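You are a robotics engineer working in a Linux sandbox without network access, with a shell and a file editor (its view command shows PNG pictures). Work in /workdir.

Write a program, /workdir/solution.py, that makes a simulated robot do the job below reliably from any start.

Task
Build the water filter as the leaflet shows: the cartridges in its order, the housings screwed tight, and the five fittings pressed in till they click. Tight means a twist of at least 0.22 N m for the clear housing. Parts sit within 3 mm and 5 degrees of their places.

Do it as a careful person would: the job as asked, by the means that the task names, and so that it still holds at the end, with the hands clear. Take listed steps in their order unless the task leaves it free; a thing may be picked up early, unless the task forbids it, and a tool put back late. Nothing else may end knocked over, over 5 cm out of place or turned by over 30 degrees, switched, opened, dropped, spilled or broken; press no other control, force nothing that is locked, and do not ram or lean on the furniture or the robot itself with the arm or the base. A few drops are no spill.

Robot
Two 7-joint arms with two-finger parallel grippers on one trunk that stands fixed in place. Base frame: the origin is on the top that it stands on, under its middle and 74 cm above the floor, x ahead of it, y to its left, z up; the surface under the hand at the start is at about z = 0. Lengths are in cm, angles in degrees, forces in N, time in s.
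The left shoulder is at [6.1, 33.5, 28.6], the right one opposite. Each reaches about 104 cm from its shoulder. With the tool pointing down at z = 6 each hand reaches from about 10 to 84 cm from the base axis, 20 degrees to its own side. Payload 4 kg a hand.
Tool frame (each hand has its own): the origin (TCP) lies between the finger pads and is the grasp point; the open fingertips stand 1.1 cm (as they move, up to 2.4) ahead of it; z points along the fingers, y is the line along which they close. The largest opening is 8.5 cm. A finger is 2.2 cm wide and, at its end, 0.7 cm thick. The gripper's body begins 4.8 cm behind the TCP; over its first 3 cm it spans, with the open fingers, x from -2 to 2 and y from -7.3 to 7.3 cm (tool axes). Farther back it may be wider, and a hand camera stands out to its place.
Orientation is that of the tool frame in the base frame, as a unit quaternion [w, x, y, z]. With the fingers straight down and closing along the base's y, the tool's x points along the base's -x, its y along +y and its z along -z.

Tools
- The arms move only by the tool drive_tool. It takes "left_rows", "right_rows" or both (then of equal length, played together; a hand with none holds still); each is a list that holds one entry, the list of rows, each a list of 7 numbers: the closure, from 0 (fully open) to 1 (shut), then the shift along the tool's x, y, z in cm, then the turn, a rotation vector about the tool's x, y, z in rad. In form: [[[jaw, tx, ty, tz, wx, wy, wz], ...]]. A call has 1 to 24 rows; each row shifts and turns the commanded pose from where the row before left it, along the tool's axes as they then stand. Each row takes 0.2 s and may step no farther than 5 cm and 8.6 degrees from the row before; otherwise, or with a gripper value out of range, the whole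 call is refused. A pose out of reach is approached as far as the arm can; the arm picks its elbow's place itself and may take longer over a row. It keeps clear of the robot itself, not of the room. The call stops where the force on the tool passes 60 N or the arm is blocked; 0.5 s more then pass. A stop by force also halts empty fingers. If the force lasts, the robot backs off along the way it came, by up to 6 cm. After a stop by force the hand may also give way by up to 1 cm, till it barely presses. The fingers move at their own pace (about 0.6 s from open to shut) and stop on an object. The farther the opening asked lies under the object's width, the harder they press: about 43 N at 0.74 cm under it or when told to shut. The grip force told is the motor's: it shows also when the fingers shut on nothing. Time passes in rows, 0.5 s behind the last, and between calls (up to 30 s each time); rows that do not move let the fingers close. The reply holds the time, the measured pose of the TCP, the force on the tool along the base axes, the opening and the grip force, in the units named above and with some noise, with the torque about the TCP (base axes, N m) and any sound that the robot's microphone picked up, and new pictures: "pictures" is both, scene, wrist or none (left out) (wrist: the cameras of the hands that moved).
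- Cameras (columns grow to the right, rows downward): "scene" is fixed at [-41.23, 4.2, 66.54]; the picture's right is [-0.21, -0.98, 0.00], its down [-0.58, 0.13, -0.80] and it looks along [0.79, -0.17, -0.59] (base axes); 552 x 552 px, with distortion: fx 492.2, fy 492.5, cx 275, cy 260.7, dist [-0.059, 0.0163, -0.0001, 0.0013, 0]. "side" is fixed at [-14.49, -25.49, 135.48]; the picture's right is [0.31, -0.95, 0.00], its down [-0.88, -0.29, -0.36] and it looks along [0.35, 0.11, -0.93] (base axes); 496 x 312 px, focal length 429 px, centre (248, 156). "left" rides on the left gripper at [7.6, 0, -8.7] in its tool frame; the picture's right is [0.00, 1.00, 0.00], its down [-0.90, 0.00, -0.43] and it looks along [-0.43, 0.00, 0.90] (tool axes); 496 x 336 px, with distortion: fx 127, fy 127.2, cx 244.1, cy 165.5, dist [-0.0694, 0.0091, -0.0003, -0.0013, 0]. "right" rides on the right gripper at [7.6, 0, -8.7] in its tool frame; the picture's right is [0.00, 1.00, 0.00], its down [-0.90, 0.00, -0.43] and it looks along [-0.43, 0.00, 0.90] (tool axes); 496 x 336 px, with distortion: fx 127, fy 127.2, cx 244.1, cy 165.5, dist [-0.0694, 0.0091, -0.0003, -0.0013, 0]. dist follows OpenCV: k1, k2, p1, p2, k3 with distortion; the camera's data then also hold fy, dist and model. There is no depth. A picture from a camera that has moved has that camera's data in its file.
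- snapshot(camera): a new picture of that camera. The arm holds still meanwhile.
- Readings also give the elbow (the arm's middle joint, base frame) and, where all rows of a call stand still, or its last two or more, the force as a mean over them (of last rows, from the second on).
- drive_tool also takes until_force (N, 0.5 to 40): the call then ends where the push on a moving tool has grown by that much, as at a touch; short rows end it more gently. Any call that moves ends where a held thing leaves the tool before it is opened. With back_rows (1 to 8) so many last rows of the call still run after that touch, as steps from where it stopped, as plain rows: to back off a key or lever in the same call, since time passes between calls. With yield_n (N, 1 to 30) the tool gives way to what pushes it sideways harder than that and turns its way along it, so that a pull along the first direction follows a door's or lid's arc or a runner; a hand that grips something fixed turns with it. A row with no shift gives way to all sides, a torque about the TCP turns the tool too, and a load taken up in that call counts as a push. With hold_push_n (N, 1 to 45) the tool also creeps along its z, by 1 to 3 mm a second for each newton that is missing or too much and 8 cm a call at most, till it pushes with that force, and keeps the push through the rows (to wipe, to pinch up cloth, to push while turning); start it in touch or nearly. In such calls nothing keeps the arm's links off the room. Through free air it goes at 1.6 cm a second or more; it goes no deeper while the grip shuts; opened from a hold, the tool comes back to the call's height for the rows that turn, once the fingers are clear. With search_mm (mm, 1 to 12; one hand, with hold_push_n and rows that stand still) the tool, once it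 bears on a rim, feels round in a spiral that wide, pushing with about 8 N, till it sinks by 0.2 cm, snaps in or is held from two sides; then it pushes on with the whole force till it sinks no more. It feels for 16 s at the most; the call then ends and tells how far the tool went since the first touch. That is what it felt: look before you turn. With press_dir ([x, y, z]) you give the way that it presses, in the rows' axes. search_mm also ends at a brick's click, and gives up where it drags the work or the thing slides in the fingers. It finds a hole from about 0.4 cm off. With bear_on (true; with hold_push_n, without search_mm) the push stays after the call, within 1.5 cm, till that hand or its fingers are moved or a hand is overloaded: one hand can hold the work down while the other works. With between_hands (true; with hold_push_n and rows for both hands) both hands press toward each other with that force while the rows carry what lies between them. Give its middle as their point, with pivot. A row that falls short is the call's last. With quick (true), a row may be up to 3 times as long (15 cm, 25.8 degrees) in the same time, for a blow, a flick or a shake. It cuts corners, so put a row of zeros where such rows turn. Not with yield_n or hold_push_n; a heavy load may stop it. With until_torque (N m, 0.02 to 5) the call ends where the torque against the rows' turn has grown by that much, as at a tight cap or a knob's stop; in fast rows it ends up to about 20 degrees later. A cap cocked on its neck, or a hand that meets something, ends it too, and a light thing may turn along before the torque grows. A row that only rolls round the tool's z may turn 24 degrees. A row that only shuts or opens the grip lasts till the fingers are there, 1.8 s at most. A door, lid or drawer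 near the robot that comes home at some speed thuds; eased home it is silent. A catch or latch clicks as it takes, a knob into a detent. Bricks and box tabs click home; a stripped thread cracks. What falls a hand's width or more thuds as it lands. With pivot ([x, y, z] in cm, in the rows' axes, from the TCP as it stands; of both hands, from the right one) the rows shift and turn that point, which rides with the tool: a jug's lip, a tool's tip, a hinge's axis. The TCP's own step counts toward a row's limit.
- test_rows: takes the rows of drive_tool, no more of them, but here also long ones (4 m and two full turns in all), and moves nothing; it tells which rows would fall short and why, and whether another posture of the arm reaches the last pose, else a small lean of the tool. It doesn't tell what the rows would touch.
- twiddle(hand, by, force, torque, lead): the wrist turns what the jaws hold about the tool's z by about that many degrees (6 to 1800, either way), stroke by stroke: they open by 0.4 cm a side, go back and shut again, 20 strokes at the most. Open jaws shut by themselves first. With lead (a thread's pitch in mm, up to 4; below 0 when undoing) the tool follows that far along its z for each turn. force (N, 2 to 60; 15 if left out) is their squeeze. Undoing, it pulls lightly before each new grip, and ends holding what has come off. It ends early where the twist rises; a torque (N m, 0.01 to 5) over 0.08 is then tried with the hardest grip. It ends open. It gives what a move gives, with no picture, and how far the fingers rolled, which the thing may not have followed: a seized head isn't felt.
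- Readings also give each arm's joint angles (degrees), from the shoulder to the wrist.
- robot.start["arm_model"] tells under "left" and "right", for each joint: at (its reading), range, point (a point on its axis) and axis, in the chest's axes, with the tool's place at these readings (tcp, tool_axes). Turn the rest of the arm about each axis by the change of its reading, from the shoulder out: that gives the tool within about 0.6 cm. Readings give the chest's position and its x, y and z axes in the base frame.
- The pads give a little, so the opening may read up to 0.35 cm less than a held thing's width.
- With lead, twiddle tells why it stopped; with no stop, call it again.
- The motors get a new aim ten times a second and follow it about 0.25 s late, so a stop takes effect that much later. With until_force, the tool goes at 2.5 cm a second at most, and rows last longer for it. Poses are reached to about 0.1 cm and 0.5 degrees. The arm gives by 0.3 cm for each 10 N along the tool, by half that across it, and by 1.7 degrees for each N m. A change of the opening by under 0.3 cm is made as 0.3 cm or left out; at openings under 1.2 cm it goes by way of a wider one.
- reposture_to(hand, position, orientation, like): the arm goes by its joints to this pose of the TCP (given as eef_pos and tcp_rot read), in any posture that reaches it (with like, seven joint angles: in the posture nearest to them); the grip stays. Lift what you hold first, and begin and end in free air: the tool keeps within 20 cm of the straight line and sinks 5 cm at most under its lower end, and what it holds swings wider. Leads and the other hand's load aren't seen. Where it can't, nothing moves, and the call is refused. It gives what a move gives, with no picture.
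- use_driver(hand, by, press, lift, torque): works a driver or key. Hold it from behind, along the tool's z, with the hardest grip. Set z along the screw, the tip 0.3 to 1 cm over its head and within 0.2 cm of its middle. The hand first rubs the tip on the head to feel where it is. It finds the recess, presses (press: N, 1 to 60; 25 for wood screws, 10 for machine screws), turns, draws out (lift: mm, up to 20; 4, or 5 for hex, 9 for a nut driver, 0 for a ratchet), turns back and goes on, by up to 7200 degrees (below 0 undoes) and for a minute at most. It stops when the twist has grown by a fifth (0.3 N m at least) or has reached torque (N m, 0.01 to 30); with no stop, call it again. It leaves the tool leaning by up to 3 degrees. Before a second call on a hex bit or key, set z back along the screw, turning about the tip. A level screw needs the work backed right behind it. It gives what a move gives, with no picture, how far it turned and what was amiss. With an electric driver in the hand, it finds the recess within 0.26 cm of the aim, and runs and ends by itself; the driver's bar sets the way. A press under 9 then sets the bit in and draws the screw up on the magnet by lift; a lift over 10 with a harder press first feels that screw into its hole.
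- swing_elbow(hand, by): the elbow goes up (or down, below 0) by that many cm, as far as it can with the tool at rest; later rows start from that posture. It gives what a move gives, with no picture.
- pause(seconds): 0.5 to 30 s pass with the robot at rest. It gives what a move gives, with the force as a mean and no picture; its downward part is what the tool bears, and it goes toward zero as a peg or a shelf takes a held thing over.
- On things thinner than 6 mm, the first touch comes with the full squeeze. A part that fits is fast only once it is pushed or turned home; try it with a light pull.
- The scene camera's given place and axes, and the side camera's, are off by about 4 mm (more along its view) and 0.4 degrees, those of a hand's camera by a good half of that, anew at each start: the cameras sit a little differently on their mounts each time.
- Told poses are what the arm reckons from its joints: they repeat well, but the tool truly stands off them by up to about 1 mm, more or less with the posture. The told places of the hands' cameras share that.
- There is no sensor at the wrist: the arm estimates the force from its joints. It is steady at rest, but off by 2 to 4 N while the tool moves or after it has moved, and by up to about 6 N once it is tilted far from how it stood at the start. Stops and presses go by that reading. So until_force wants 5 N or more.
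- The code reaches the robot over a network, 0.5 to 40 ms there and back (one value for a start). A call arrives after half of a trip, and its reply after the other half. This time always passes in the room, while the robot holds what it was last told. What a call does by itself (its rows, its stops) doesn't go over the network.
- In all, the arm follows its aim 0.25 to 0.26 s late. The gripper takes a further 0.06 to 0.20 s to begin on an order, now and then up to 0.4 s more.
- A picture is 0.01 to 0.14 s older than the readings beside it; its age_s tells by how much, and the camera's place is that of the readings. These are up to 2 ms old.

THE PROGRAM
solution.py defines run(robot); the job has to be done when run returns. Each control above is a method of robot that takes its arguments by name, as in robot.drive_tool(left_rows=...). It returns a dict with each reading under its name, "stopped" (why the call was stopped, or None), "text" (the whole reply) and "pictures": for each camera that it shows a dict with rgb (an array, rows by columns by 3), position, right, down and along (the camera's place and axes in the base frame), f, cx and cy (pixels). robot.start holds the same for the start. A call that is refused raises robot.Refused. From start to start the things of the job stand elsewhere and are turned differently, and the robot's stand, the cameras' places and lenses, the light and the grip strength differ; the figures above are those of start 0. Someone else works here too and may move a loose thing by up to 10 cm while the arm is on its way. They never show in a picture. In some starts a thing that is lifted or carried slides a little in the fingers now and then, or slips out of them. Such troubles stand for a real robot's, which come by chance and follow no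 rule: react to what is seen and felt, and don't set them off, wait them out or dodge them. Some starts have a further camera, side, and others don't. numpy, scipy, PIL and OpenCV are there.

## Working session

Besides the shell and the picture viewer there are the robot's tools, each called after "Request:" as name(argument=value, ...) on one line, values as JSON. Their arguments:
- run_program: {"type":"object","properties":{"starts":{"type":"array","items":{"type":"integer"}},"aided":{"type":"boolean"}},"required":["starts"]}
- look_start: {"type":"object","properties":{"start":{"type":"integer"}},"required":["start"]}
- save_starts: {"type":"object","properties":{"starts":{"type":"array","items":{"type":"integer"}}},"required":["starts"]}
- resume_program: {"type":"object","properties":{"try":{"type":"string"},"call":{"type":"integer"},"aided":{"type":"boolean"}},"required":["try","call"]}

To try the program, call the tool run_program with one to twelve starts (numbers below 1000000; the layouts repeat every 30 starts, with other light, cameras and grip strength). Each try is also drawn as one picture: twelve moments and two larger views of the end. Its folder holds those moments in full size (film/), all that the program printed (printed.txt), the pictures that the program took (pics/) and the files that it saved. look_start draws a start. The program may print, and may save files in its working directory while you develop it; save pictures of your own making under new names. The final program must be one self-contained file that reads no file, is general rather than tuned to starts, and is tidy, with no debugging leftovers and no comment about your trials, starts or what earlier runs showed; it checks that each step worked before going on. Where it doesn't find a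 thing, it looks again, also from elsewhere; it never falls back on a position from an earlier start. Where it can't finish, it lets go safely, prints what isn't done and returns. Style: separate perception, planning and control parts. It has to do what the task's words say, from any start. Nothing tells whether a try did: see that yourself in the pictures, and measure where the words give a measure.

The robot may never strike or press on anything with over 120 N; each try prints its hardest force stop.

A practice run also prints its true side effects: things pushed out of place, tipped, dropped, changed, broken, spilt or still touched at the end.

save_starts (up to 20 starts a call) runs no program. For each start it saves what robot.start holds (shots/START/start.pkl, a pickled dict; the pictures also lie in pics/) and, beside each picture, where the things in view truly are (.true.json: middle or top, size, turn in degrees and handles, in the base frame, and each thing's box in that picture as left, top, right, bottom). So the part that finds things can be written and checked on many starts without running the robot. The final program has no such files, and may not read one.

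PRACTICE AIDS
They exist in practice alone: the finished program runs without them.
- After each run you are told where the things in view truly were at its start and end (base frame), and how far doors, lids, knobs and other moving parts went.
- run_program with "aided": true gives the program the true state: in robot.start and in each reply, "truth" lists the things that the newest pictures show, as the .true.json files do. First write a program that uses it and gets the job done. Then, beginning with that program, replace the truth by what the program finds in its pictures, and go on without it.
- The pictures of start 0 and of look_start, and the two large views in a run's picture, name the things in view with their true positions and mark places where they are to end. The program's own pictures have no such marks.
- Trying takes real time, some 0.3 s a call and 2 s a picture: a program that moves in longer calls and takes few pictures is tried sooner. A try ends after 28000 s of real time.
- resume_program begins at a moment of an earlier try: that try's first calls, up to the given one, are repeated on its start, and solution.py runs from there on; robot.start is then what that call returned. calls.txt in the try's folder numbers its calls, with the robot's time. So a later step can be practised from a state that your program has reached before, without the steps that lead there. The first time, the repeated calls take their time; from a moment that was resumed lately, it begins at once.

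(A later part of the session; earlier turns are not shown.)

```bash
cd /workdir/dev; cat src/fg_grips.py src/f_world.py
```

```text
# ======================================================================================
# Planning: grips and moves
# ======================================================================================

MOST_TILT, AWKWARD = 63 * DEG, 24.0
LIFT, HOVER, SPREAD = 4.5, 2.0, 2.2


@dataclass
class Grips:
    """Tool poses in a part's frame and their costs, by grip and by azimuth round the part.

    For each grip also the width between the pads and the opening with which the fingers come and go.
    """
    tools: np.ndarray
    costs: np.ndarray
    widths: np.ndarray
    openings: np.ndarray

    def __getitem__(self, index):
        return Grips(*(values[index] for values in vars(self).values()))

    def __add__(self, more):
        return Grips(*map(np.concatenate, zip(vars(self).values(), vars(more).values())))


@dataclass
class Stance:
    """A pose of a part, the height that fingertips must stay above, and how far it rises to be clear.

    With some slack the fingers may brush what stands next to it.
    """
    at: np.ndarray
    floor: float
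    rise: float = LIFT
    tilt: float = MOST_TILT
    faces: int = 0
    slack: float = 0.0


@dataclass
class Move:
    """Ways in which one hand can take a part, best first. Without a stop-over the part goes to its seat."""
    hand: str
    tools: np.ndarray
    costs: np.ndarray
    widths: np.ndarray
    openings: np.ndarray
    stopover: Stance = None


def pitched(pitches):
    return about(EY, pitches) @ DOWN


def all_round(tips, rotation, costs, widths, openings, count=24):
    """Grips from the places of the fingertips and the tool's rotation, repeated round the part's axis."""
    tools = pose(tips - tip_reach(widths)[:, None] * rotation[..., 2], rotation)
    tools = spun(np.arange(count) * 2 * np.pi / count) @ tools[:, None]
    return Grips(tools, np.tile(costs[:, None], count), widths, openings)


def on_edge(point, pitches):
    """Places of the fingertips' middle that put their lowest edge on a point."""
    return point + (PAD_HALF_WIDTH * np.sign(pitches))[:, None] * pitched(pitches)[..., 0]


def end_grips(length, count):
    """Grips from end to end, with which a lying part can be got out of a corner."""
    sides, depths = grid((-90 * DEG, 90 * DEG), (0.3, 0.6))
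    rotation, widths = about(EX, sides) @ DOWN, np.full(4, length)
    return all_round(length / 2 * EZ + depths[:, None] * rotation[..., 2], rotation, 12 - depths, widths,
                     widths + SPREAD, count)


def fitting_round(kind, grips):
    """The grips, without those in which the hand would meet the part anywhere but with its pads."""
    part = [Drums(BULKS[kind], np.eye(4))]
    count = None if kind == "tap" else 1
    for width in np.unique(grips.widths):
        body = np.concatenate([finger_balls(width + 0.6)]
                              + [hand_balls(width + SPREAD) + [0, 0, -back, 0.15] for back in (0, 3)])
        alike = np.flatnonzero(grips.widths == width)
        for batch in np.array_split(alike, len(alike) // 40 + 1):
            room = gaps(part, moved(grips.tools[batch, :count], body), 0.1, False).min(-1)
            grips.costs[batch] += np.where(room > 0, 0, np.inf)
    return grips[np.isfinite(grips.costs).any(1)]


@lru_cache(None)
def grips_of(kind):
    """All grips across a part's axis in which a stretch of one of its drums lies well on the pads."""
    if kind == "seal":
        pitches = np.arange(-3, 4) * 12 * DEG
        tips = on_edge(np.array([0, 2.64, 0.04]), pitches) - np.outer(np.sign(pitches), 0.5 * DOWN[0])
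        return all_round(tips, pitched(pitches), 8 * np.abs(pitches), np.full(7, 0.65), np.full(7, SPREAD))
    shape = BULKS[kind]
    top = shape.hull[:, 2].max()
    pitches, heights, depths = grid(np.arange(-10, 11) * 15 * DEG, np.arange(0.1, top, max(0.12, top / 36)),
                                    (-0.3, -0.15, 0, 0.12, 0.25, 0.45, 0.7, 1.1, 1.8))
    rotation = pitched(pitches)
    tips = heights[:, None] * EZ + depths[:, None] * rotation[..., 2]
    finger = apply(pose(tips, rotation), balls(np.linspace(-1.2, 1.2, 13), [0], np.arange(-4.1, 0.15, 0.2), 0)[:, :3])
    half = np.sqrt(np.maximum(shape.girth(finger[..., 2]) ** 2 - finger[..., 0] ** 2, 0)).max(1)
    axis = np.arange(0.025, top, 0.05)
    x, _, z = np.moveaxis(apply(inverse(pose(tips, rotation)), np.outer(axis, EZ)), -1, 0)
    bite = np.minimum(PAD_HALF_WIDTH - np.abs(x), np.minimum(-z, z + PAD_LENGTH))
    contact = (bite > 0.05) & (shape.girth(axis) > np.maximum(half[:, None] - 0.01, 0))
    hold, bite = np.clip(0.05 * contact.sum(1), 0.01, 2.4), (bite * contact).max(1)
    lever = np.abs(contact @ axis / np.maximum(contact.sum(1), 1) - top / 2) * np.abs(np.sin(pitches))
    costs = 2.5 / hold + 3 * np.maximum(0.8 - bite, 0) + 0.4 * lever + 0.2 * depths
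    widths = 2 * (shape.girth(axis) * contact).max(1)
    good = (hold > 0.45) & (bite > 0.25) & ((kind != "housing") | (widths < 4) | (np.abs(pitches) > 25 * DEG))
    count = 10 if kind == "knob" else 24
    grips = all_round(tips[good], rotation[good], costs[good], widths[good], widths[good] + SPREAD, count)
    if kind == "knob":
        flat_or_corner = np.outer(grips.widths > 2.5, np.resize([1, -1], count))
        grips.tools = grips.tools @ pose(0.15 * flat_or_corner[..., None] * EY)
    if kind in PORTS and kind != "tap":
        grips += end_grips(top, count)
    return fitting_round(kind, grips)


@lru_cache(None)
def presses_of(kind):
    """Tool poses that put the fingertips where a part is pressed: on its top, its ring or its shoulder."""
    height, opening = {"seal": (0.5, 5.15), "tap": (3.6, 1.3)}.get(kind, (SHAPES[kind].hull[:, 2].max(), 0.0))
    pitches = np.array([-55, -45, -35, 35, 45, 55] if kind == "tap" else [-36, -24, -12, 0, 12, 24, 36]) * DEG
    openings = np.full(len(pitches), opening)
    grips = all_round(on_edge(height * EZ, pitches), pitched(pitches), 4 * np.abs(pitches), openings, openings)
    if kind == "tap":
        raised = moved(shifted(grips.tools, 0.4 * EZ), hand_balls(opening))
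        grips.costs[gaps([Drums(SHAPES[kind], np.eye(4))], raised, 0.5, False).min(-1) < 0.2] = np.inf
    return grips


def way_out(tools, widths):
    """The tool drawn back along its fingers till they are clear of the part."""
    return tools @ pose(np.multiply.outer(-4.0 - widths / 2, EZ))


def rough_costs(grips, stance):
    """What each grip costs on a part in this stance, as far as its tilt and its fingertips' height tell."""
    tools = stance.at @ grips.tools
    x, y, z, height = np.moveaxis(tools[..., 2, :], -1, 0)
    tilt = np.arccos(np.clip(-z, -1, 1))
    spare = (height + z * tip_reach(grips.widths)[:, None] - PAD_HALF_WIDTH * np.abs(x)
             - (grips.openings[:, None] / 2 + 0.7) * np.abs(y) - stance.floor)
    costs = grips.costs / 2 + 2.5 * tilt ** 2 + 10 * np.abs(y) + 4 * np.maximum(0.25 - spare, 0)
    return np.where((tilt < stance.tilt) & (spare > 0), costs, np.inf)


def stance_costs(arm, solids, grips, stance):
    """What each grip costs an arm on a part in this stance; infinite where the hand can't come, stand and go."""
    costs = rough_costs(grips, stance)
    tools = stance.at @ grips.tools
    stops = np.stack([tools, shifted(tools, stance.rise * EZ), way_out(tools, grips.widths[:, None])], 2)
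    own = solids + [Balls(arm.column, 0.5)]
    fingers = len(finger_balls(0))
    for opening in np.unique(grips.openings):
        live = np.isfinite(costs) & (grips.openings == opening)[:, None]
        body = moved(stops[live], hand_balls(opening))
        near = gaps(own, body[..., :fingers, :], 1.0, False).min((1, 2), initial=1)
        far = gaps(own, body[..., fingers:, :], 2.0).min((1, 2), initial=2)
        costs[live] += np.where((near > 0.05 - stance.slack) & (far > 0.5 - stance.slack / 4),
                                2 * (1 - near) + 1.5 * (2 - far) + 20 * np.maximum(-near, 0), np.inf)
    live = np.isfinite(costs)
    costs[live] += reach_cost(arm, solids, stops[live]).max(1, initial=0)
    return costs


def facing_cost(faces, angle):
    miss = np.abs(wrap(faces * angle)) / max(faces, 1)
    return 5 * (miss > 2 * DEG) + 3 * miss


def shortlist(grips, source, target):
    """For each pitch, width and azimuth the best grip and one elsewhere on the part, each also with less spread."""
    rough = rough_costs(grips, source) + rough_costs(grips, target).min(1, keepdims=True)
    family = np.unique(np.c_[grips.tools[:, 0, :3, 2], grips.widths].round(2), axis=0, return_inverse=True)[1].ravel()
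    places, chosen = grips.tools[:, 0, :3, 3], set()
    for kin in (np.flatnonzero(family == f) for f in range(family.max() + 1)):
        costs = rough[kin]
        for _ in range(2):
            best = costs.argmin(0)
            chosen |= set(kin[best[np.isfinite(costs.min(0))]])
            costs = np.where(cdist(places[kin], places[kin[best]]) > 0.8, costs, np.inf)
    grips = grips[np.tile(np.array(sorted(chosen), int), 2)]
    grips.openings[len(chosen):] -= 1.3
    grips.costs[len(chosen):] += 2.5
    return grips


def best_move(arms, solids, grips, source, target):
    """The cheapest way to take a part from one stance to another in one grip, or None."""
    grips, best = shortlist(grips, source, target), None
    count = grips.costs.shape[1]
    turns = facing_cost(target.faces, np.subtract.outer(np.arange(count), np.arange(count)) * 2 * np.pi / count)
    for hand, arm in arms.items():
        near = solids + [Balls(a.column, 0.5) for a in arms.values() if a is not arm]
        costs = stance_costs(arm, near, grips, source)
        live = np.isfinite(costs).any(1)
        costs[live] += (stance_costs(arm, near, grips[live], target)[:, None] + turns).min(2, initial=np.inf)
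        g, a = np.unravel_index(np.argsort(costs, None)[:min(20, np.isfinite(costs).sum())], costs.shape)
        if len(g) and (best is None or costs[g[0], a[0]] < best.costs[0]):
            best = Move(hand, grips.tools[g, a], costs[g, a], grips.widths[g], grips.openings[g])
    return best


def free_spots(world, solids, arms, near, size, count):
    """Places on the bench with room round them that these arms reach with ease."""
    cells = box_points(BENCH_LOW + 7, BENCH_HIGH - 7, 2.5)
    points = apply(world.room, np.c_[cells, np.zeros(len(cells))])
    room = np.min([gaps(solids, np.c_[points + z * EZ, np.zeros(len(points))], 16, False) for z in (1, 8)], 0)
    room = np.minimum(room, gaps(world.walls(), np.c_[points, np.full(len(points), 9)], 16, False)) - size / 2
    costs = 0.7 * np.maximum(9 - room, 0) + 0.02 * norm(points - near) + np.where(room > 2.5, 0, np.inf)
    for arm in arms:
        costs += 0.4 * np.maximum(np.abs(norm((points - arm.shoulder)[:, :2]) - 46) - 8, 0) + 2 * arm.backward(points)
    spots = []
    while len(spots) < count and np.isfinite(costs.min()):
        spots.append(points[costs.argmin()])
        costs[norm(points - spots[-1]) < 9] = np.inf
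    return spots


def rests_on_the_way(kind):
    """The ways in which a part can be set down safely, the more upright one first."""
    return [UPRIGHT, LYING] if kind in (*STANDING, "housing") else [RESTS["tap"][0] if kind == "tap" else LYING]


def stopovers(world, solids, arms, thing, rest, count=3):
    """Stances on the bench for these arms. A lying part has its top toward one side of the first arm."""
    size = np.ptp(thing.shape.hull, axis=0)
    drop = 0.3 * (size[2] < 5 and thing.kind not in STANDING)
    for spot in free_spots(world, solids, arms, thing.centre, size[0] if rest == UPRIGHT else size[2], count):
        for yaw in [0] if rest == UPRIGHT else heading(arms[0].shoulder - spot) + np.array([50, -50, 110, -110]) * DEG:
            yield Stance(pose(spot + drop * EZ, about(EZ, yaw)) @ rest_pose(thing.kind, rest), floor_for(thing.kind, 0))


def floor_for(kind, level):
    return level if kind == "seal" else level + 0.1


def stance_of(world, thing):
    """How a part stands now, with the rims and ports that it may be standing among."""
    low = max(apply(thing.at, thing.shape.hull)[:, 2].min(), 0)
    over_plate = Block(world.manifold, PLATE_LOW, PLATE_HIGH + 20 * EZ).distance(thing.centre) < 0
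    if over_plate and lean(thing.at) < 20 * DEG:
        fitting = FITS[thing.kind]
        floor = max(floor_for(thing.kind, low), fitting.fingers)
        return Stance(thing.at, floor, max(LIFT, fitting.entry + HOVER - low))
    return Stance(thing.at, floor_for(thing.kind, low))


def seat_stance(world, seat):
    fitting = FITS[seat.kind]
    return Stance(world.pose_of(seat, fitting.release), fitting.fingers, fitting.entry + HOVER - fitting.release,
                  DEG if seat.kind == "housing" else MOST_TILT, FACES.get(seat.kind, 0))


def plan_move(arms, world, thing, seat, direct_only=False):
    """A move to the seat, or else to a stop-over. Fingers may brush other things only where nothing else works."""
    solids, grips, target = world.solids(without=[thing]), grips_of(thing.kind), seat_stance(world, seat)
    for slack in (0.0, 0.6, 1.2):
        source = replace(stance_of(world, thing), slack=slack)
        move = best_move(arms, solids, grips, source, target)
        if move and move.costs[0] < AWKWARD:
            return move
        if direct_only:
            return None
        moves = [move for move in (move, move_to_stopover(arms, world, thing, source, target)) if move]
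        if moves:
            return min(moves, key=lambda move: move.costs[0])
    return None


def move_to_stopover(arms, world, thing, source, target):
    """The best move to a stance from which the seat can be reached, if need be by way of an upright stance."""
    solids, grips = world.solids(without=[thing]), grips_of(thing.kind)
    around = solids + [Balls(arm.column) for arm in arms.values()]
    takers, bringers = ([arms[move.hand]] if move else []
                        for move in (best_move(arms, solids, grips, stance, stance) for stance in (source, target)))
    teams = [takers] if takers == bringers else [bringers + takers, takers]
    goals, offers = [(0.0, target)], []
    for rest in rests_on_the_way(thing.kind) if takers else []:
        onward = []
        for stance in (s for team in teams for s in stopovers(world, around, team, thing, rest)):
            first = best_move(arms, solids, grips, source, stance)
            if first or rest == UPRIGHT:
                seconds = ((cost, best_move(arms, solids, grips, stance, goal)) for cost, goal in goals)
                onward.append((next((cost + move.costs[0] for cost, move in seconds if move), 99), stance))
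            if first and norm(stance.at - source.at).max() > 1:
                offers.append(replace(first, costs=first.costs + onward[-1][0], stopover=stance))
            if sum(offer.costs[0] < 99 for offer in offers) > (1 if rest == UPRIGHT else 3):
                break
        if any(offer.costs[0] < AWKWARD + 4 for offer in offers):
            break
        goals += sorted(onward, key=lambda goal: goal[0])[:1]
    return min(offers, key=lambda offer: offer.costs[0], default=None)
# ======================================================================================
# Planning: the things on the bench
# ======================================================================================

SURE = 0.22


@dataclass(eq=False)
class Thing:
    kind: str
    at: np.ndarray
    built: bool = False
    eyes: list = field(default_factory=list)

    @property
    def shape(self):
        return SHAPES[self.kind]

    @property
    def centre(self):
        return apply(self.at, self.shape.middle)

    def solid(self, margin=0.0):
        return Drums(BULKS[self.kind], self.at, margin)


@dataclass(eq=False)
class Seat:
    """A place on the manifold, the kind of part that belongs there, and the part once it is in."""
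    kind: str
    place: tuple
    name: str
    thing: Thing = None
    done: bool = False


class Chances:
    """Where an opening may lie round its measured place, given the spots at which it was missed."""

    def __init__(self, centre):
        spots = box_points((-0.45, -0.45), (0.45, 0.45), 0.03)
        self.spots = centre + np.c_[spots, np.zeros(len(spots))]
        self.odds = np.exp(-norm(spots) / 0.09)
        self.near = np.exp(-(cdist(spots, spots) / 0.06) ** 2 / 2)

    def rule_out(self, point):
        self.odds *= 1 - 0.6 * np.exp(-(norm((self.spots - point)[:, :2]) / 0.04) ** 2 / 2)

    def likeliest(self):
        return self.spots[(self.near @ self.odds).argmax()]


def seats_in_order(cartridges):
    """The leaflet's steps, for its order of the cartridges."""
    layers = (["seal"] * 3, ["tube"] * 3, cartridges, ["collar"] * 3, ["housing"] * 3)
    names = {name: f"{name} cartridge" for name in CARTRIDGES}
    seats = [Seat(kind, SOCKETS[i], f"the {names.get(kind, kind)} of socket {i + 1}")
             for layer in layers for i, kind in enumerate(layer)]
    return seats + [Seat(kind, PORTS[kind], f"the {kind}") for kind in ("plug", "gauge", "connector", "tap", "knob")]


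class World:
    """Where everything is, as far as the pictures have shown."""

    def __init__(self, manifold):
        self.manifold = self.room = manifold
        self.leaflet, self.racks, self.things, self.surveyed = manifold @ LEAFLET_USUAL, {}, [], False

    def loose(self, kind=None):
        return [thing for thing in self.things if not thing.built and kind in (None, thing.kind)]

    def missing(self, kind):
        return KIT[kind] - sum(thing.kind == kind for thing in self.things)

    def pose_of(self, seat, height):
        return self.manifold @ pose((*seat.place, height))

    def spin_of(self, thing):
        """How a part is turned about the vertical, against the manifold."""
        return heading((inverse(self.manifold) @ thing.at)[:3, 0])

    def assembly(self):
        """The manifold with the parts built onto it, as one shape."""
        back = inverse(self.manifold)
        return Shape(sum((placed(thing.shape.drums, back @ thing.at) for thing in self.things
                          if thing.built and thing.kind != "seal"), MANIFOLD.drums))

    def move_manifold(self, at):
        for thing in self.things:
            if thing.built:
                thing.at = at @ inverse(self.manifold) @ thing.at
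        self.manifold = at

    def walls(self):
        return [Block(self.room, (-200, WALL_BACK, -1), (200, 200, 200)),
                Block(self.room, (WALL_RIGHT, -200, -1), (200, 200, 200))]

    def solids(self, without=()):
        half = LEAFLET_WIDTH / 2
        solids = [*self.walls(),
                  Block(self.leaflet @ LEAFLET_LEAN, (-half, 0, 0), (half, 25, LEAFLET_HEIGHT),
                        0.6 if self.surveyed else 4.5),
                  Balls(MAST_FOOT, 0.3), Balls(MAST_POLE, 1.0),
                  Block(self.manifold, PLATE_LOW, PLATE_HIGH), Drums(MANIFOLD, self.manifold)]
        for name, at in self.racks.items():
            size = RACKS[name] + (0.3, 0.3, 0)
            solids.append(Block(at, size * (-0.5, -0.5, 0), size * (0.5, 0.5, 1) - 0.2 * (name == "seal") * EZ))
            solids += [Drums(PEGS, at)] * (name == "tube")
        return solids + [thing.solid() for thing in self.things if thing not in without]

    def plan_of(self, views, centre=None, radius=None):
        """The pictures laid flat over the whole bench or round a point."""
        if centre is not None:
            return Plan(views, centre[:2] - radius - 8, centre[:2] + radius + 8, 0.3 if radius < 8 else 0.4)
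        corners = apply(self.room, np.c_[np.stack(grid(*zip(BENCH_LOW, BENCH_HIGH)), -1), np.zeros(4)])
        return Plan(views, corners.min(0)[:2], corners.max(0)[:2], 0.5)

    def open_bench(self, plan):
        half = LEAFLET_WIDTH / 2
        return (plan.within(self.room, BENCH_LOW, BENCH_HIGH) & ~plan.within(self.manifold, PLATE_LOW, PLATE_HIGH)
                & ~plan.within(self.leaflet, (-half, 0), (half, 40)))

    def in_reach(self, plan, arms):
        """The cells of the open bench on which a hand could take a part."""
        apart = np.min([norm((plan.points - arm.shoulder)[..., :2]) for arm in arms.values()], 0)
        return self.open_bench(plan) & (apart > 8) & (apart < 72) & (norm(plan.points) > 8) & (plan.points[..., 0] > 0)

    def floors(self, plan, kind, without=(), anywhere=False):
        """The heights at which a part may rest, with the free cells and the ways of resting for each."""
        points = plan.points.reshape(-1, 3)
        free = np.ones(len(points), bool)
        for thing in self.things:
            if thing not in without:
                level = np.c_[points[:, :2], np.full(len(points), thing.centre[2]), np.zeros(len(points))]
                free &= gaps([thing.solid()], level, 1.0, bench=False) > 0.5
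                free &= norm(points[:, :2] - thing.centre[:2]) > (3.2 if thing.kind == "seal" else 0)
        free = free.reshape(plan.points.shape[:2])
        bench, floors = self.open_bench(plan) & free, []
        for name, at in self.racks.items():
            top = plan.within(at, -RACKS[name] / 2, RACKS[name] / 2)
            bench &= ~plan.within(at, -RACKS[name] / 2 + 1, RACKS[name] / 2 - 1) | (kind == "tap")
            if name == kind or anywhere:
                floors.append((float(RACKS[name][2]), top & free, RESTS[kind] if anywhere else [UPRIGHT]))
        if anywhere:
            plate = plan.within(self.manifold, PLATE_LOW, PLATE_HIGH) & free
            for port in PORTS.values():
                plate &= norm(plan.points - apply(self.manifold, (*port, 0))) > 1.5
            floors.append((PLATE_TOP, plate, RESTS[kind]))
        return floors + [(0.0, bench, [UPRIGHT] if kind in STANDING and not anywhere else RESTS[kind])]

    def has_room_for(self, thing):
        return all(norm(thing.centre - known.centre) > (2.6 if known.kind == thing.kind or not known.built else 1.0)
                   and known.solid().distance(thing.centre[None])[0] > 0 for known in self.things)

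    def take_stock(self, plan, anywhere=False):
        """Adds the parts of the kit that the plan shows and that aren't known yet. Gives the doubtful finds."""
        doubtful = []
        for kind in KIT:
            missing = self.missing(kind)
            found = search(kind, plan, self.floors(plan, kind, (), anywhere), missing + 4) if missing else []
            for at, score in found:
                thing = Thing(kind, at)
                if missing and self.has_room_for(thing):
                    missing -= 1
                    if score > SURE:
                        self.things.append(thing)
                    else:
                        doubtful.append(thing)
        return doubtful
```

```bash
cd /workdir/dev; cat src/e_motion.py src/g_rig.py
```

```text
# ======================================================================================
# Planning: free room and paths
# ======================================================================================

ROW_STEP, ROW_TURN, ROW_ROLL = 4.7, 8.2 * DEG, 23 * DEG
TRAVEL_MARGIN, TRAVEL_HEIGHT = 1.2, 13.0


class Block:
    """A box to keep clear of."""

    def __init__(self, frame, low, high, margin=0.0):
        self.frame = frame @ pose(np.add(low, high) / 2)
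        self.half, self.margin = np.subtract(high, low) / 2, margin
        extent = np.abs(self.frame[:3, :3]) @ self.half + margin
        self.low, self.high = self.frame[:3, 3] - extent, self.frame[:3, 3] + extent

    def distance(self, points):
        out = np.abs((points - self.frame[:3, 3]) @ self.frame[:3, :3]) - self.half
        return norm(np.maximum(out, 0)) + np.minimum(out.max(-1), 0) - self.margin


class Drums:
    """A shape to keep clear of."""

    def __init__(self, shape, at, margin=0.0):
        self.shape, self.back, self.margin = shape, inverse(at), margin
        hull = apply(at, shape.hull)
        self.low, self.high = hull.min(0) - margin, hull.max(0) + margin

    def distance(self, points):
        shape = self.shape
        line = apply(self.back, points)[:, None] - shape.a
        along = dot(line, shape.axis)
        out = np.sqrt(np.maximum(dot(line, line) - along ** 2, 0)) - shape.radius
        beyond = np.abs(along - shape.length / 2) - shape.length / 2
        inside = np.minimum(np.maximum(out, beyond), 0)
        return (np.hypot(np.maximum(out, 0), np.maximum(beyond, 0)) + inside).min(1) - self.margin


class Balls:
    """A part of the robot to keep clear of."""

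    def __init__(self, body, margin=0.0):
        self.centres, self.radii = body[:, :3], body[:, 3] + margin
        self.low = (self.centres - self.radii[:, None]).min(0)
        self.high = (self.centres + self.radii[:, None]).max(0)

    def distance(self, points):
        return (cdist(points, self.centres) - self.radii).min(1)


def gaps(solids, body, reach=3.0, bench=True):
    """The room between each ball and the nearest solid or the bench, up to the reach."""
    flat = body.reshape(-1, 4)
    points, radii = flat[:, :3], flat[:, 3]
    gap = np.minimum(points[:, 2] - radii, reach) if bench else np.full(len(flat), float(reach))
    if len(flat):
        low, high = (np.ascontiguousarray(points.T) + side * (radii + reach) for side in (-1, 1))
        least, most = low.min(1), high.max(1)
        for solid in solids:
            if (solid.low < most).all() and (solid.high > least).all():
                near = np.flatnonzero((low[1] < solid.high[1]) & (high[1] > solid.low[1]) & (low[2] < solid.high[2]))
                near = near[(low[0, near] < solid.high[0]) & (high[0, near] > solid.low[0])]
                if len(near):
                    gap[near] = np.minimum(gap[near], solid.distance(points[near]) - radii[near])
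    return gap.reshape(body.shape[:-1])


def link_gap(arm, solids, q):
    """The room round the arm's links; its column counts from the forearm on, its upper arm for the hand."""
    links, hand = arm.link_balls(q), moved(arm.forward(q), PALM[-9:])
    gap = np.minimum(gaps(solids, links[..., 2:, :]).min(-1), gaps([Balls(arm.column)], links[..., 7:, :]).min(-1))
    line = hand[..., :, None, :] - links[..., None, 1:5, :] * [1, 1, 1, -1]
    return np.minimum(gap, (norm(line[..., :3]) - line[..., 3]).min((-1, -2)))


def turned_over(q):
    """How far the wrist or the shoulder has gone over to its other side, from 0 to 1."""
    return np.maximum(ramp(np.abs(q[..., 4]), 100 * DEG, 140 * DEG),
                      ramp(np.abs(q[..., 2]), 60 * DEG, 100 * DEG) * ramp(-q[..., 1], -5 * DEG, 5 * DEG))


def strain(arm, q):
    """A cost, in seconds, for postures near the joints' limits."""
    return (0.012 * np.maximum(22 - arm.spare(q) / DEG, 0) ** 2 + 0.6 * np.sum((q[..., ::2] / np.pi) ** 4, -1)
            + 6 * turned_over(q))


def reach_cost(arm, solids, tools):
    """How awkward each tool pose is for the arm in its best posture; infinite where it can't be had."""
    cost = np.full(tools.shape[:-2], np.inf)
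    span = norm(arm.wrist(tools) - arm.shoulder)
    near = (span > 25.0) & (span < arm.upper + arm.fore - 1.0)
    swivels = np.array([0, -25, 25]) * DEG
    q = arm.solve(tools[near][:, None], swivels + np.zeros((near.sum(), 1)))
    bend = arm.limits[5, 1] - np.abs(q[..., 5])
    room = link_gap(arm, solids, q)
    each = 2 * np.abs(swivels) + 1.2 * (3 - room) + 0.1 * np.maximum(15 - bend / DEG, 0)
    for azimuth in (92 * DEG, 112 * DEG):
        beyond = np.abs(q[..., 0]) > azimuth
        passing = np.c_[np.copysign(azimuth, q[beyond, 0]), q[beyond, 1:]]
        each[beyond] += 20 * (gaps(solids, arm.link_balls(passing)[:, 2:]).min(1, initial=3) < 0)
    each = np.where((bend > 4 * DEG) & (room > 0.5), each, np.inf).min(-1, initial=np.inf)
    cost[near] = (each + 0.6 * np.maximum(29 - span[near], 0) + 0.4 * np.maximum(span[near] - 67, 0)
                  + arm.backward(arm.wrist(tools[near])))
    cost[near] += 3 * np.maximum(19 - norm(arm.wrist(tools[near]) - arm.shoulder * [1, -1, 1] - 7 * EZ), 0)
    for wrists in arm.dead_ends:
        cost[near] += 12 * ramp(cdist(arm.wrist(tools[near]), wrists).min(1), 12, 3)
    return cost


def rows_needed(poses, step=ROW_STEP, turn=ROW_TURN):
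    """The rows that each leg between the poses takes."""
    a, b = poses[..., :-1, :, :], poses[..., 1:, :, :]
    cosine = (np.sum(a[..., :3, :3] * b[..., :3, :3], (-1, -2)) - 1) / 2
    return np.maximum(norm((b - a)[..., :3, 3]) / step, np.arccos(np.clip(cosine, -1, 1)) / turn)


def resample(poses, step=ROW_STEP, turn=ROW_TURN):
    """Evenly spaced poses along a chain of poses, from its first to its last."""
    poses = np.asarray(poses)
    marks = np.r_[0, np.cumsum(rows_needed(poses, step, turn) + 1e-6)]
    place = np.interp(np.linspace(0, marks[-1], int(np.ceil(marks[-1])) + 1), marks, np.arange(len(poses)))
    leg = np.minimum(place.astype(int), len(poses) - 2)
    a, b, share = poses[leg], poses[leg + 1], (place - leg)[:, None]
    twist = to_rotvec(np.swapaxes(a[:, :3, :3], 1, 2) @ b[:, :3, :3])
    return pose(a[:, :3, 3] + share * (b - a)[:, :3, 3], a[:, :3, :3] @ from_rotvec(share * twist))


def tool_rotation(yaw, tilt=np.zeros(3)):
    """The tool pointing down, turned about the vertical and then tilted by a level rotation vector."""
    return from_rotvec(tilt) @ about(EZ, yaw) @ DOWN


def yaw_and_tilt(tool):
    tilt = swing(-EZ, tool[..., :3, 2])
    return heading((np.swapaxes(tilt, -1, -2) @ tool[..., :3, :3])[..., 1]) - np.pi / 2, to_rotvec(tilt)


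def routes(arm, start, goals, laps, heights, bulges):
    """Chains of poses that rise, swing round the shoulder and sink; laps adds whole turns of the tool."""
    share = np.r_[0, 0, np.linspace(0, 1, 17), 1, 1]
    risen = np.r_[0, 0.5, np.ones(17), 0.5, 0]

    def blend(a, b):
        return a + np.multiply.outer(b - a, share)

    (yaw0, tilt0), (yaw1, tilt1) = yaw_and_tilt(start), yaw_and_tilt(goals)
    tilt = tilt0 + share[:, None] * (tilt1 - tilt0)[:, None]
    rotation = tool_rotation(blend(yaw0, yaw0 + wrap(yaw1 - yaw0) + 2 * np.pi * laps), tilt)
    wrist0, wrist1 = arm.wrist(start) - arm.shoulder, arm.wrist(goals) - arm.shoulder
    radius = blend(norm(wrist0[:2]), norm(wrist1[:, :2])) + np.outer(bulges, np.sin(np.pi * share))
    tcp = arm.shoulder + radius[..., None] * direction(blend(heading(wrist0), heading(wrist1)))
    tcp = tcp + arm.hand * rotation[..., 2]
    low = blend(start[2, 3], goals[:, 2, 3])
    high = np.outer(np.maximum(start[2, 3], heights), 1 - share) + np.outer(np.maximum(goals[:, 2, 3], heights), share)
    tcp[..., 2] = low + risen * (high - low)
    return pose(tcp, rotation)


@dataclass
class Path:
    cost: float
    goal: int
    poses: np.ndarray
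    joints: np.ndarray


def find_path(arm, solids, q, start, body, goals, costs, tails=None):
    """The cheapest free path to one of the goals, from which the arm can go on through that goal's tail."""
    own = solids + [Balls(arm.column, 0.5)]
    for bulges, lifts in (((0,), (0, 6, 13, 21)), ((-9, 0, 10), (0, 10, 20, 30))):
        index, laps, bulge, lift = grid(np.arange(len(goals)), (-1, 0, 1), bulges, lifts)
        turn = wrap(yaw_and_tilt(goals)[0] - yaw_and_tilt(start)[0])[index] + 2 * np.pi * laps
        level = np.minimum(start[2, 3], goals[index, 2, 3])
        keep = (np.abs(turn) < 345 * DEG) & ((lift == 0) | (level + lift < 45))
        index, laps, bulge, lift, level = index[keep], laps[keep], bulge[keep], lift[keep], level[keep]
        chains = routes(arm, start, goals[index], laps, level + lift, bulge)
        moves = chains.shape[1]
        cost = costs[index] + 0.2 * rows_needed(chains).sum(1)
        if tails is not None:
            chains = np.concatenate([chains, tails[index]], 1)
        joints = np.zeros(chains.shape[:2] + (7,))
        joints[:, 0], alive = q, np.arange(len(chains))
        for k in range(1, chains.shape[1]):
            joints[alive, k], miss = arm.follow(joints[alive, k - 1], chains[alive, k], 2 if k < moves else 3)
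            alive = alive[(arm.spare(joints[alive, k]) > min(3 * DEG, arm.spare(q) - 0.3 * DEG)) & (miss < 2.5)]
        ends = joints[alive, moves - 1:]
        cost[alive] += (strain(arm, ends).max(1) + 1.5 * arm.swivel(ends[:, 0]) ** 2
                        + 0.4 * np.abs(np.diff(joints[alive, :, :6], axis=1)).max(2).sum(1)
                        + 1.5 * np.maximum(12 * DEG - joints[alive, 1:, 1], 0).mean(1))
        best = None
        for i in alive[np.argsort(cost[alive])][:150]:
            if best is not None and cost[i] > best.cost:
                break
            poses = resample(chains[i, :moves])
            extra = path_risk(arm, solids, own, body, poses, joints[i])
            if np.isfinite(extra) and (best is None or cost[i] + extra < best.cost):
                best = Path(cost[i] + extra, index[i], poses, joints[i, :moves])
        if best is not None:
            return best
    return None


def path_risk(arm, solids, own, body, poses, joints):
    """A cost for passing things closely or travelling low; infinite where the path isn't free."""
    swept = moved(resample(poses, 1.3, 5 * DEG), body)
    room = gaps(own, swept).min(1)
    ends = min(room[0], room[-1])
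    if room.min() < min(TRAVEL_MARGIN, ends - 0.1):
        return np.inf
    links = link_gap(arm, solids, joints)
    if links.min() < min(0.8, links[0] - 0.1):
        return np.inf
    place = swept[:, :, :2].mean(1)
    away = np.minimum(norm(place - place[0]), norm(place - place[-1])) > 7
    low = np.maximum(TRAVEL_HEIGHT - (swept[..., 2] - swept[..., 3]).min(1), 0)
    return 1.0 * (ends - room.min()) + 1.0 * (3 - links.min()) + 0.02 * np.sum(low * away)


def pick_goals(arm, solids, start, body, tools, costs, count=20):
    """The indices of the most promising tool poses that are free and in reach, and what each costs."""
    costs = costs + reach_cost(arm, solids, tools)
    good = np.flatnonzero(np.isfinite(costs))
    room = gaps(solids + [Balls(arm.column, 0.5)], moved(tools[good], body)).min(1, initial=3)
    costs[good] += np.where(room > TRAVEL_MARGIN, 0.5 * (3 - room), np.inf)
    trip = 0.2 * rows_needed(np.stack([np.broadcast_to(start, tools.shape), tools], 1))[:, 0]
    order = np.argsort(costs + 0.6 * trip)[:count]
    order = order[np.isfinite(costs[order])]
    return order, costs[order]


def looking_poses(solids, target, distance, earlier=(), yaw=None):
    """Tool poses whose camera has the target in view, and how poor each view is."""
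    tilts = np.concatenate([np.zeros((1, 3))] + [size * DEG * direction(np.arange(6) * np.pi / 3) for size in (22, 42)])
    yaws, tilt, side, far = grid(np.arange(12) * np.pi / 6, np.arange(len(tilts)), (-0.42, 0, 0.42), (1.0, 1.45))
    rotation = tool_rotation(yaws, tilts[tilt])
    ray = (rotation @ unit(np.stack([np.full_like(side, -0.2), side, np.ones_like(side)], -1))[..., None])[..., 0]
    eye = target - distance * far[:, None] * ray
    cost = 2 * norm(tilts[tilt]) + 5 * (far - 1) + 12 * np.maximum(np.arccos(-ray[:, 2]) - 40 * DEG, 0)
    for other in earlier:
        apart = np.arccos(np.clip(ray @ unit(target - other), -1, 1))
        cost += 10 * np.maximum(42 * DEG - apart, 0)
    if yaw is not None:
        cost += 8 * np.abs(wrap(yaws - yaw))
    sight = target - np.linspace(2.5, distance, 9)[:, None] * ray[:, None]
    room = gaps(solids, np.concatenate([sight, np.zeros(sight.shape[:2] + (1,))], -1), bench=False).min(1)
    return pose(eye - rotation @ CAMERA_AT, rotation), cost + 3 * np.maximum(1.5 - room, 0) + 8 * (room < 0)


def resting_poses(arm):
    """High poses round the arm's shoulder, on its own side, where it can wait."""
    angle, size, yaw = grid(np.array([-25, 0, 25, 50, 80, 110, 135]) * DEG * np.sign(arm.shoulder[1]), np.arange(5),
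                            np.arange(4) * np.pi / 2)
    radius, z, tilt = np.array([(34, 17, 0), (40, 24, 0), (48, 22, 0), (46, 36, 0), (57, 54, 35)])[size].T
    tcp = arm.shoulder * [1, 1, 0] + radius[:, None] * direction(angle) + z[:, None] * EZ
    return pose(tcp, tool_rotation(yaw + angle, tilt[:, None] * DEG * direction(angle - np.pi / 2)))
# ======================================================================================
# Control: the robot
# ======================================================================================

class Trouble(Exception):
    """A step that didn't go as planned."""


class NoWay(Trouble):
    """There is no free path or no room for a hand."""


class Rig:
    """The robot's controls, in terms of poses, and its newest readings."""

    def __init__(self, robot):
        self.robot, self.state = robot, dict(robot.start)
        self.arms = {h: Arm(robot.start["arm_model"][h], np.array(robot.start["chest position"])) for h in HANDS}
        self.asked = {h: FULL_OPENING for h in HANDS}
        self.mounts = {h: np.eye(4) for h in HANDS}
        self.clicks = 0
        self.bench = np.c_[box_points((0, -50), (56, 50), 2.0), np.zeros(28 * 50)]

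    def call(self, control, **arguments):
        try:
            reply = getattr(self.robot, control)(**arguments)
        except self.robot.Refused as refusal:
            raise Trouble(f"{control} was refused: {refusal}")
        self.state.update(reply)
        self.clicks += any(line.startswith("heard") and ("snap" in line or "click" in line)
                           for line in reply.get("text", "").splitlines())
        return reply

    def tool(self, hand):
        w, *xyz = self.state[f"{hand}_tcp_rot"]
        return pose(self.state[f"{hand}_eef_pos"], Rotation.from_quat([*xyz, w]).as_matrix())

    def joints(self, hand):
        return np.radians(self.state[f"{hand}_joint angles"])

    def opening(self, hand):
        return min(self.state[f"{hand}_gripper_width"], FULL_OPENING)

    def force(self, hand):
        return np.array(self.state[f"{hand}_force"])

    def twist(self, hand):
        return self.state[f"{hand}_wrist_torque"][2]

    def body(self, hand):
        return np.concatenate([self.arms[hand].link_balls(self.joints(hand)),
                               moved(self.tool(hand), hand_balls(self.opening(hand)))])

    def view(self, camera, picture=None, load=None):
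        picture = picture or self.call("snapshot", camera=camera)["pictures"][camera]
        blockers = [MAST_FOOT, MAST_POLE]
        for hand in HANDS:
            body = self.body(hand)
            blockers += [self.arms[hand].column, body[:-len(CAMERA_BODY)] if hand == camera else body]
        if load is not None:
            eye = np.r_[picture["position"], 0]
            blockers.append(eye + (load - eye) * (1 + 1.5 * load[:, 3] / norm((load - eye)[:, :3]))[:, None])
        view = View(picture, np.concatenate(blockers), self.bench, camera)
        view.frame = view.told @ self.mounts.get(camera, np.eye(4))
        return view

    def drive(self, hand, poses, opening=None, **options):
        """Plays a chain of poses that begins at the tool's, one row for each step. Gives the last reply."""
        if opening is not None:
            self.asked[hand] = float(np.clip(opening, 0, FULL_OPENING))
        steps = inverse(poses[:-1]) @ poses[1:]
        rows = np.c_[np.full(len(steps), 1 - self.asked[hand] / FULL_OPENING), steps[:, :3, 3],
                     to_rotvec(steps[:, :3, :3])]
        for part in np.array_split(rows, -(-len(rows) // 24)):
            reply = self.call("drive_tool", **{f"{hand}_rows": [part.tolist()]}, **options)
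            if reply["stopped"]:
                break
        return reply

    def turn_joints(self, hand, goal):
        """Takes an arm to a posture in short moves of its joints. Tells whether it moved at all."""
        start = self.joints(hand)
        for i, q in enumerate(np.linspace(start, goal, 2 + int(np.abs(goal - start).max() / (45 * DEG)))[1:]):
            tool = self.arms[hand].forward(q)
            x, y, z, w = Rotation.from_matrix(tool[:3, :3]).as_quat()
            try:
                self.call("reposture_to", hand=hand, position=tool[:3, 3].tolist(), orientation=[w, x, y, z],
                          like=np.degrees(q).tolist())
            except Trouble:
                LOG("    reposture refused", np.degrees(q))  #DBG
                return i > 0
        return True

    def line(self, hand, goal, opening=None, step=ROW_STEP, **options):
        return self.drive(hand, resample([self.tool(hand), goal], step), opening, **options)

    def stand(self, hand, rows=1, opening=None, **options):
        return self.drive(hand, np.tile(np.eye(4), (rows + 1, 1, 1)), opening, **options)

    def grip(self, hand, opening):
        self.stand(hand, opening=opening)
        return self.opening(hand)

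    def shift(self, hand, by, **options):
        return self.line(hand, shifted(self.tool(hand), by), **options)

    def tip_height(self, hand):
        fingers = moved(self.tool(hand), finger_balls(self.opening(hand)))
        return (fingers[:, 2] - fingers[:, 3]).min()

    def miss(self, hand, goal):
        """How far the tool stands from a pose; a degree counts as a fifth of a cm."""
        return rows_needed(np.array([self.tool(hand), goal]), 1.0, 5 * DEG)[0]
```

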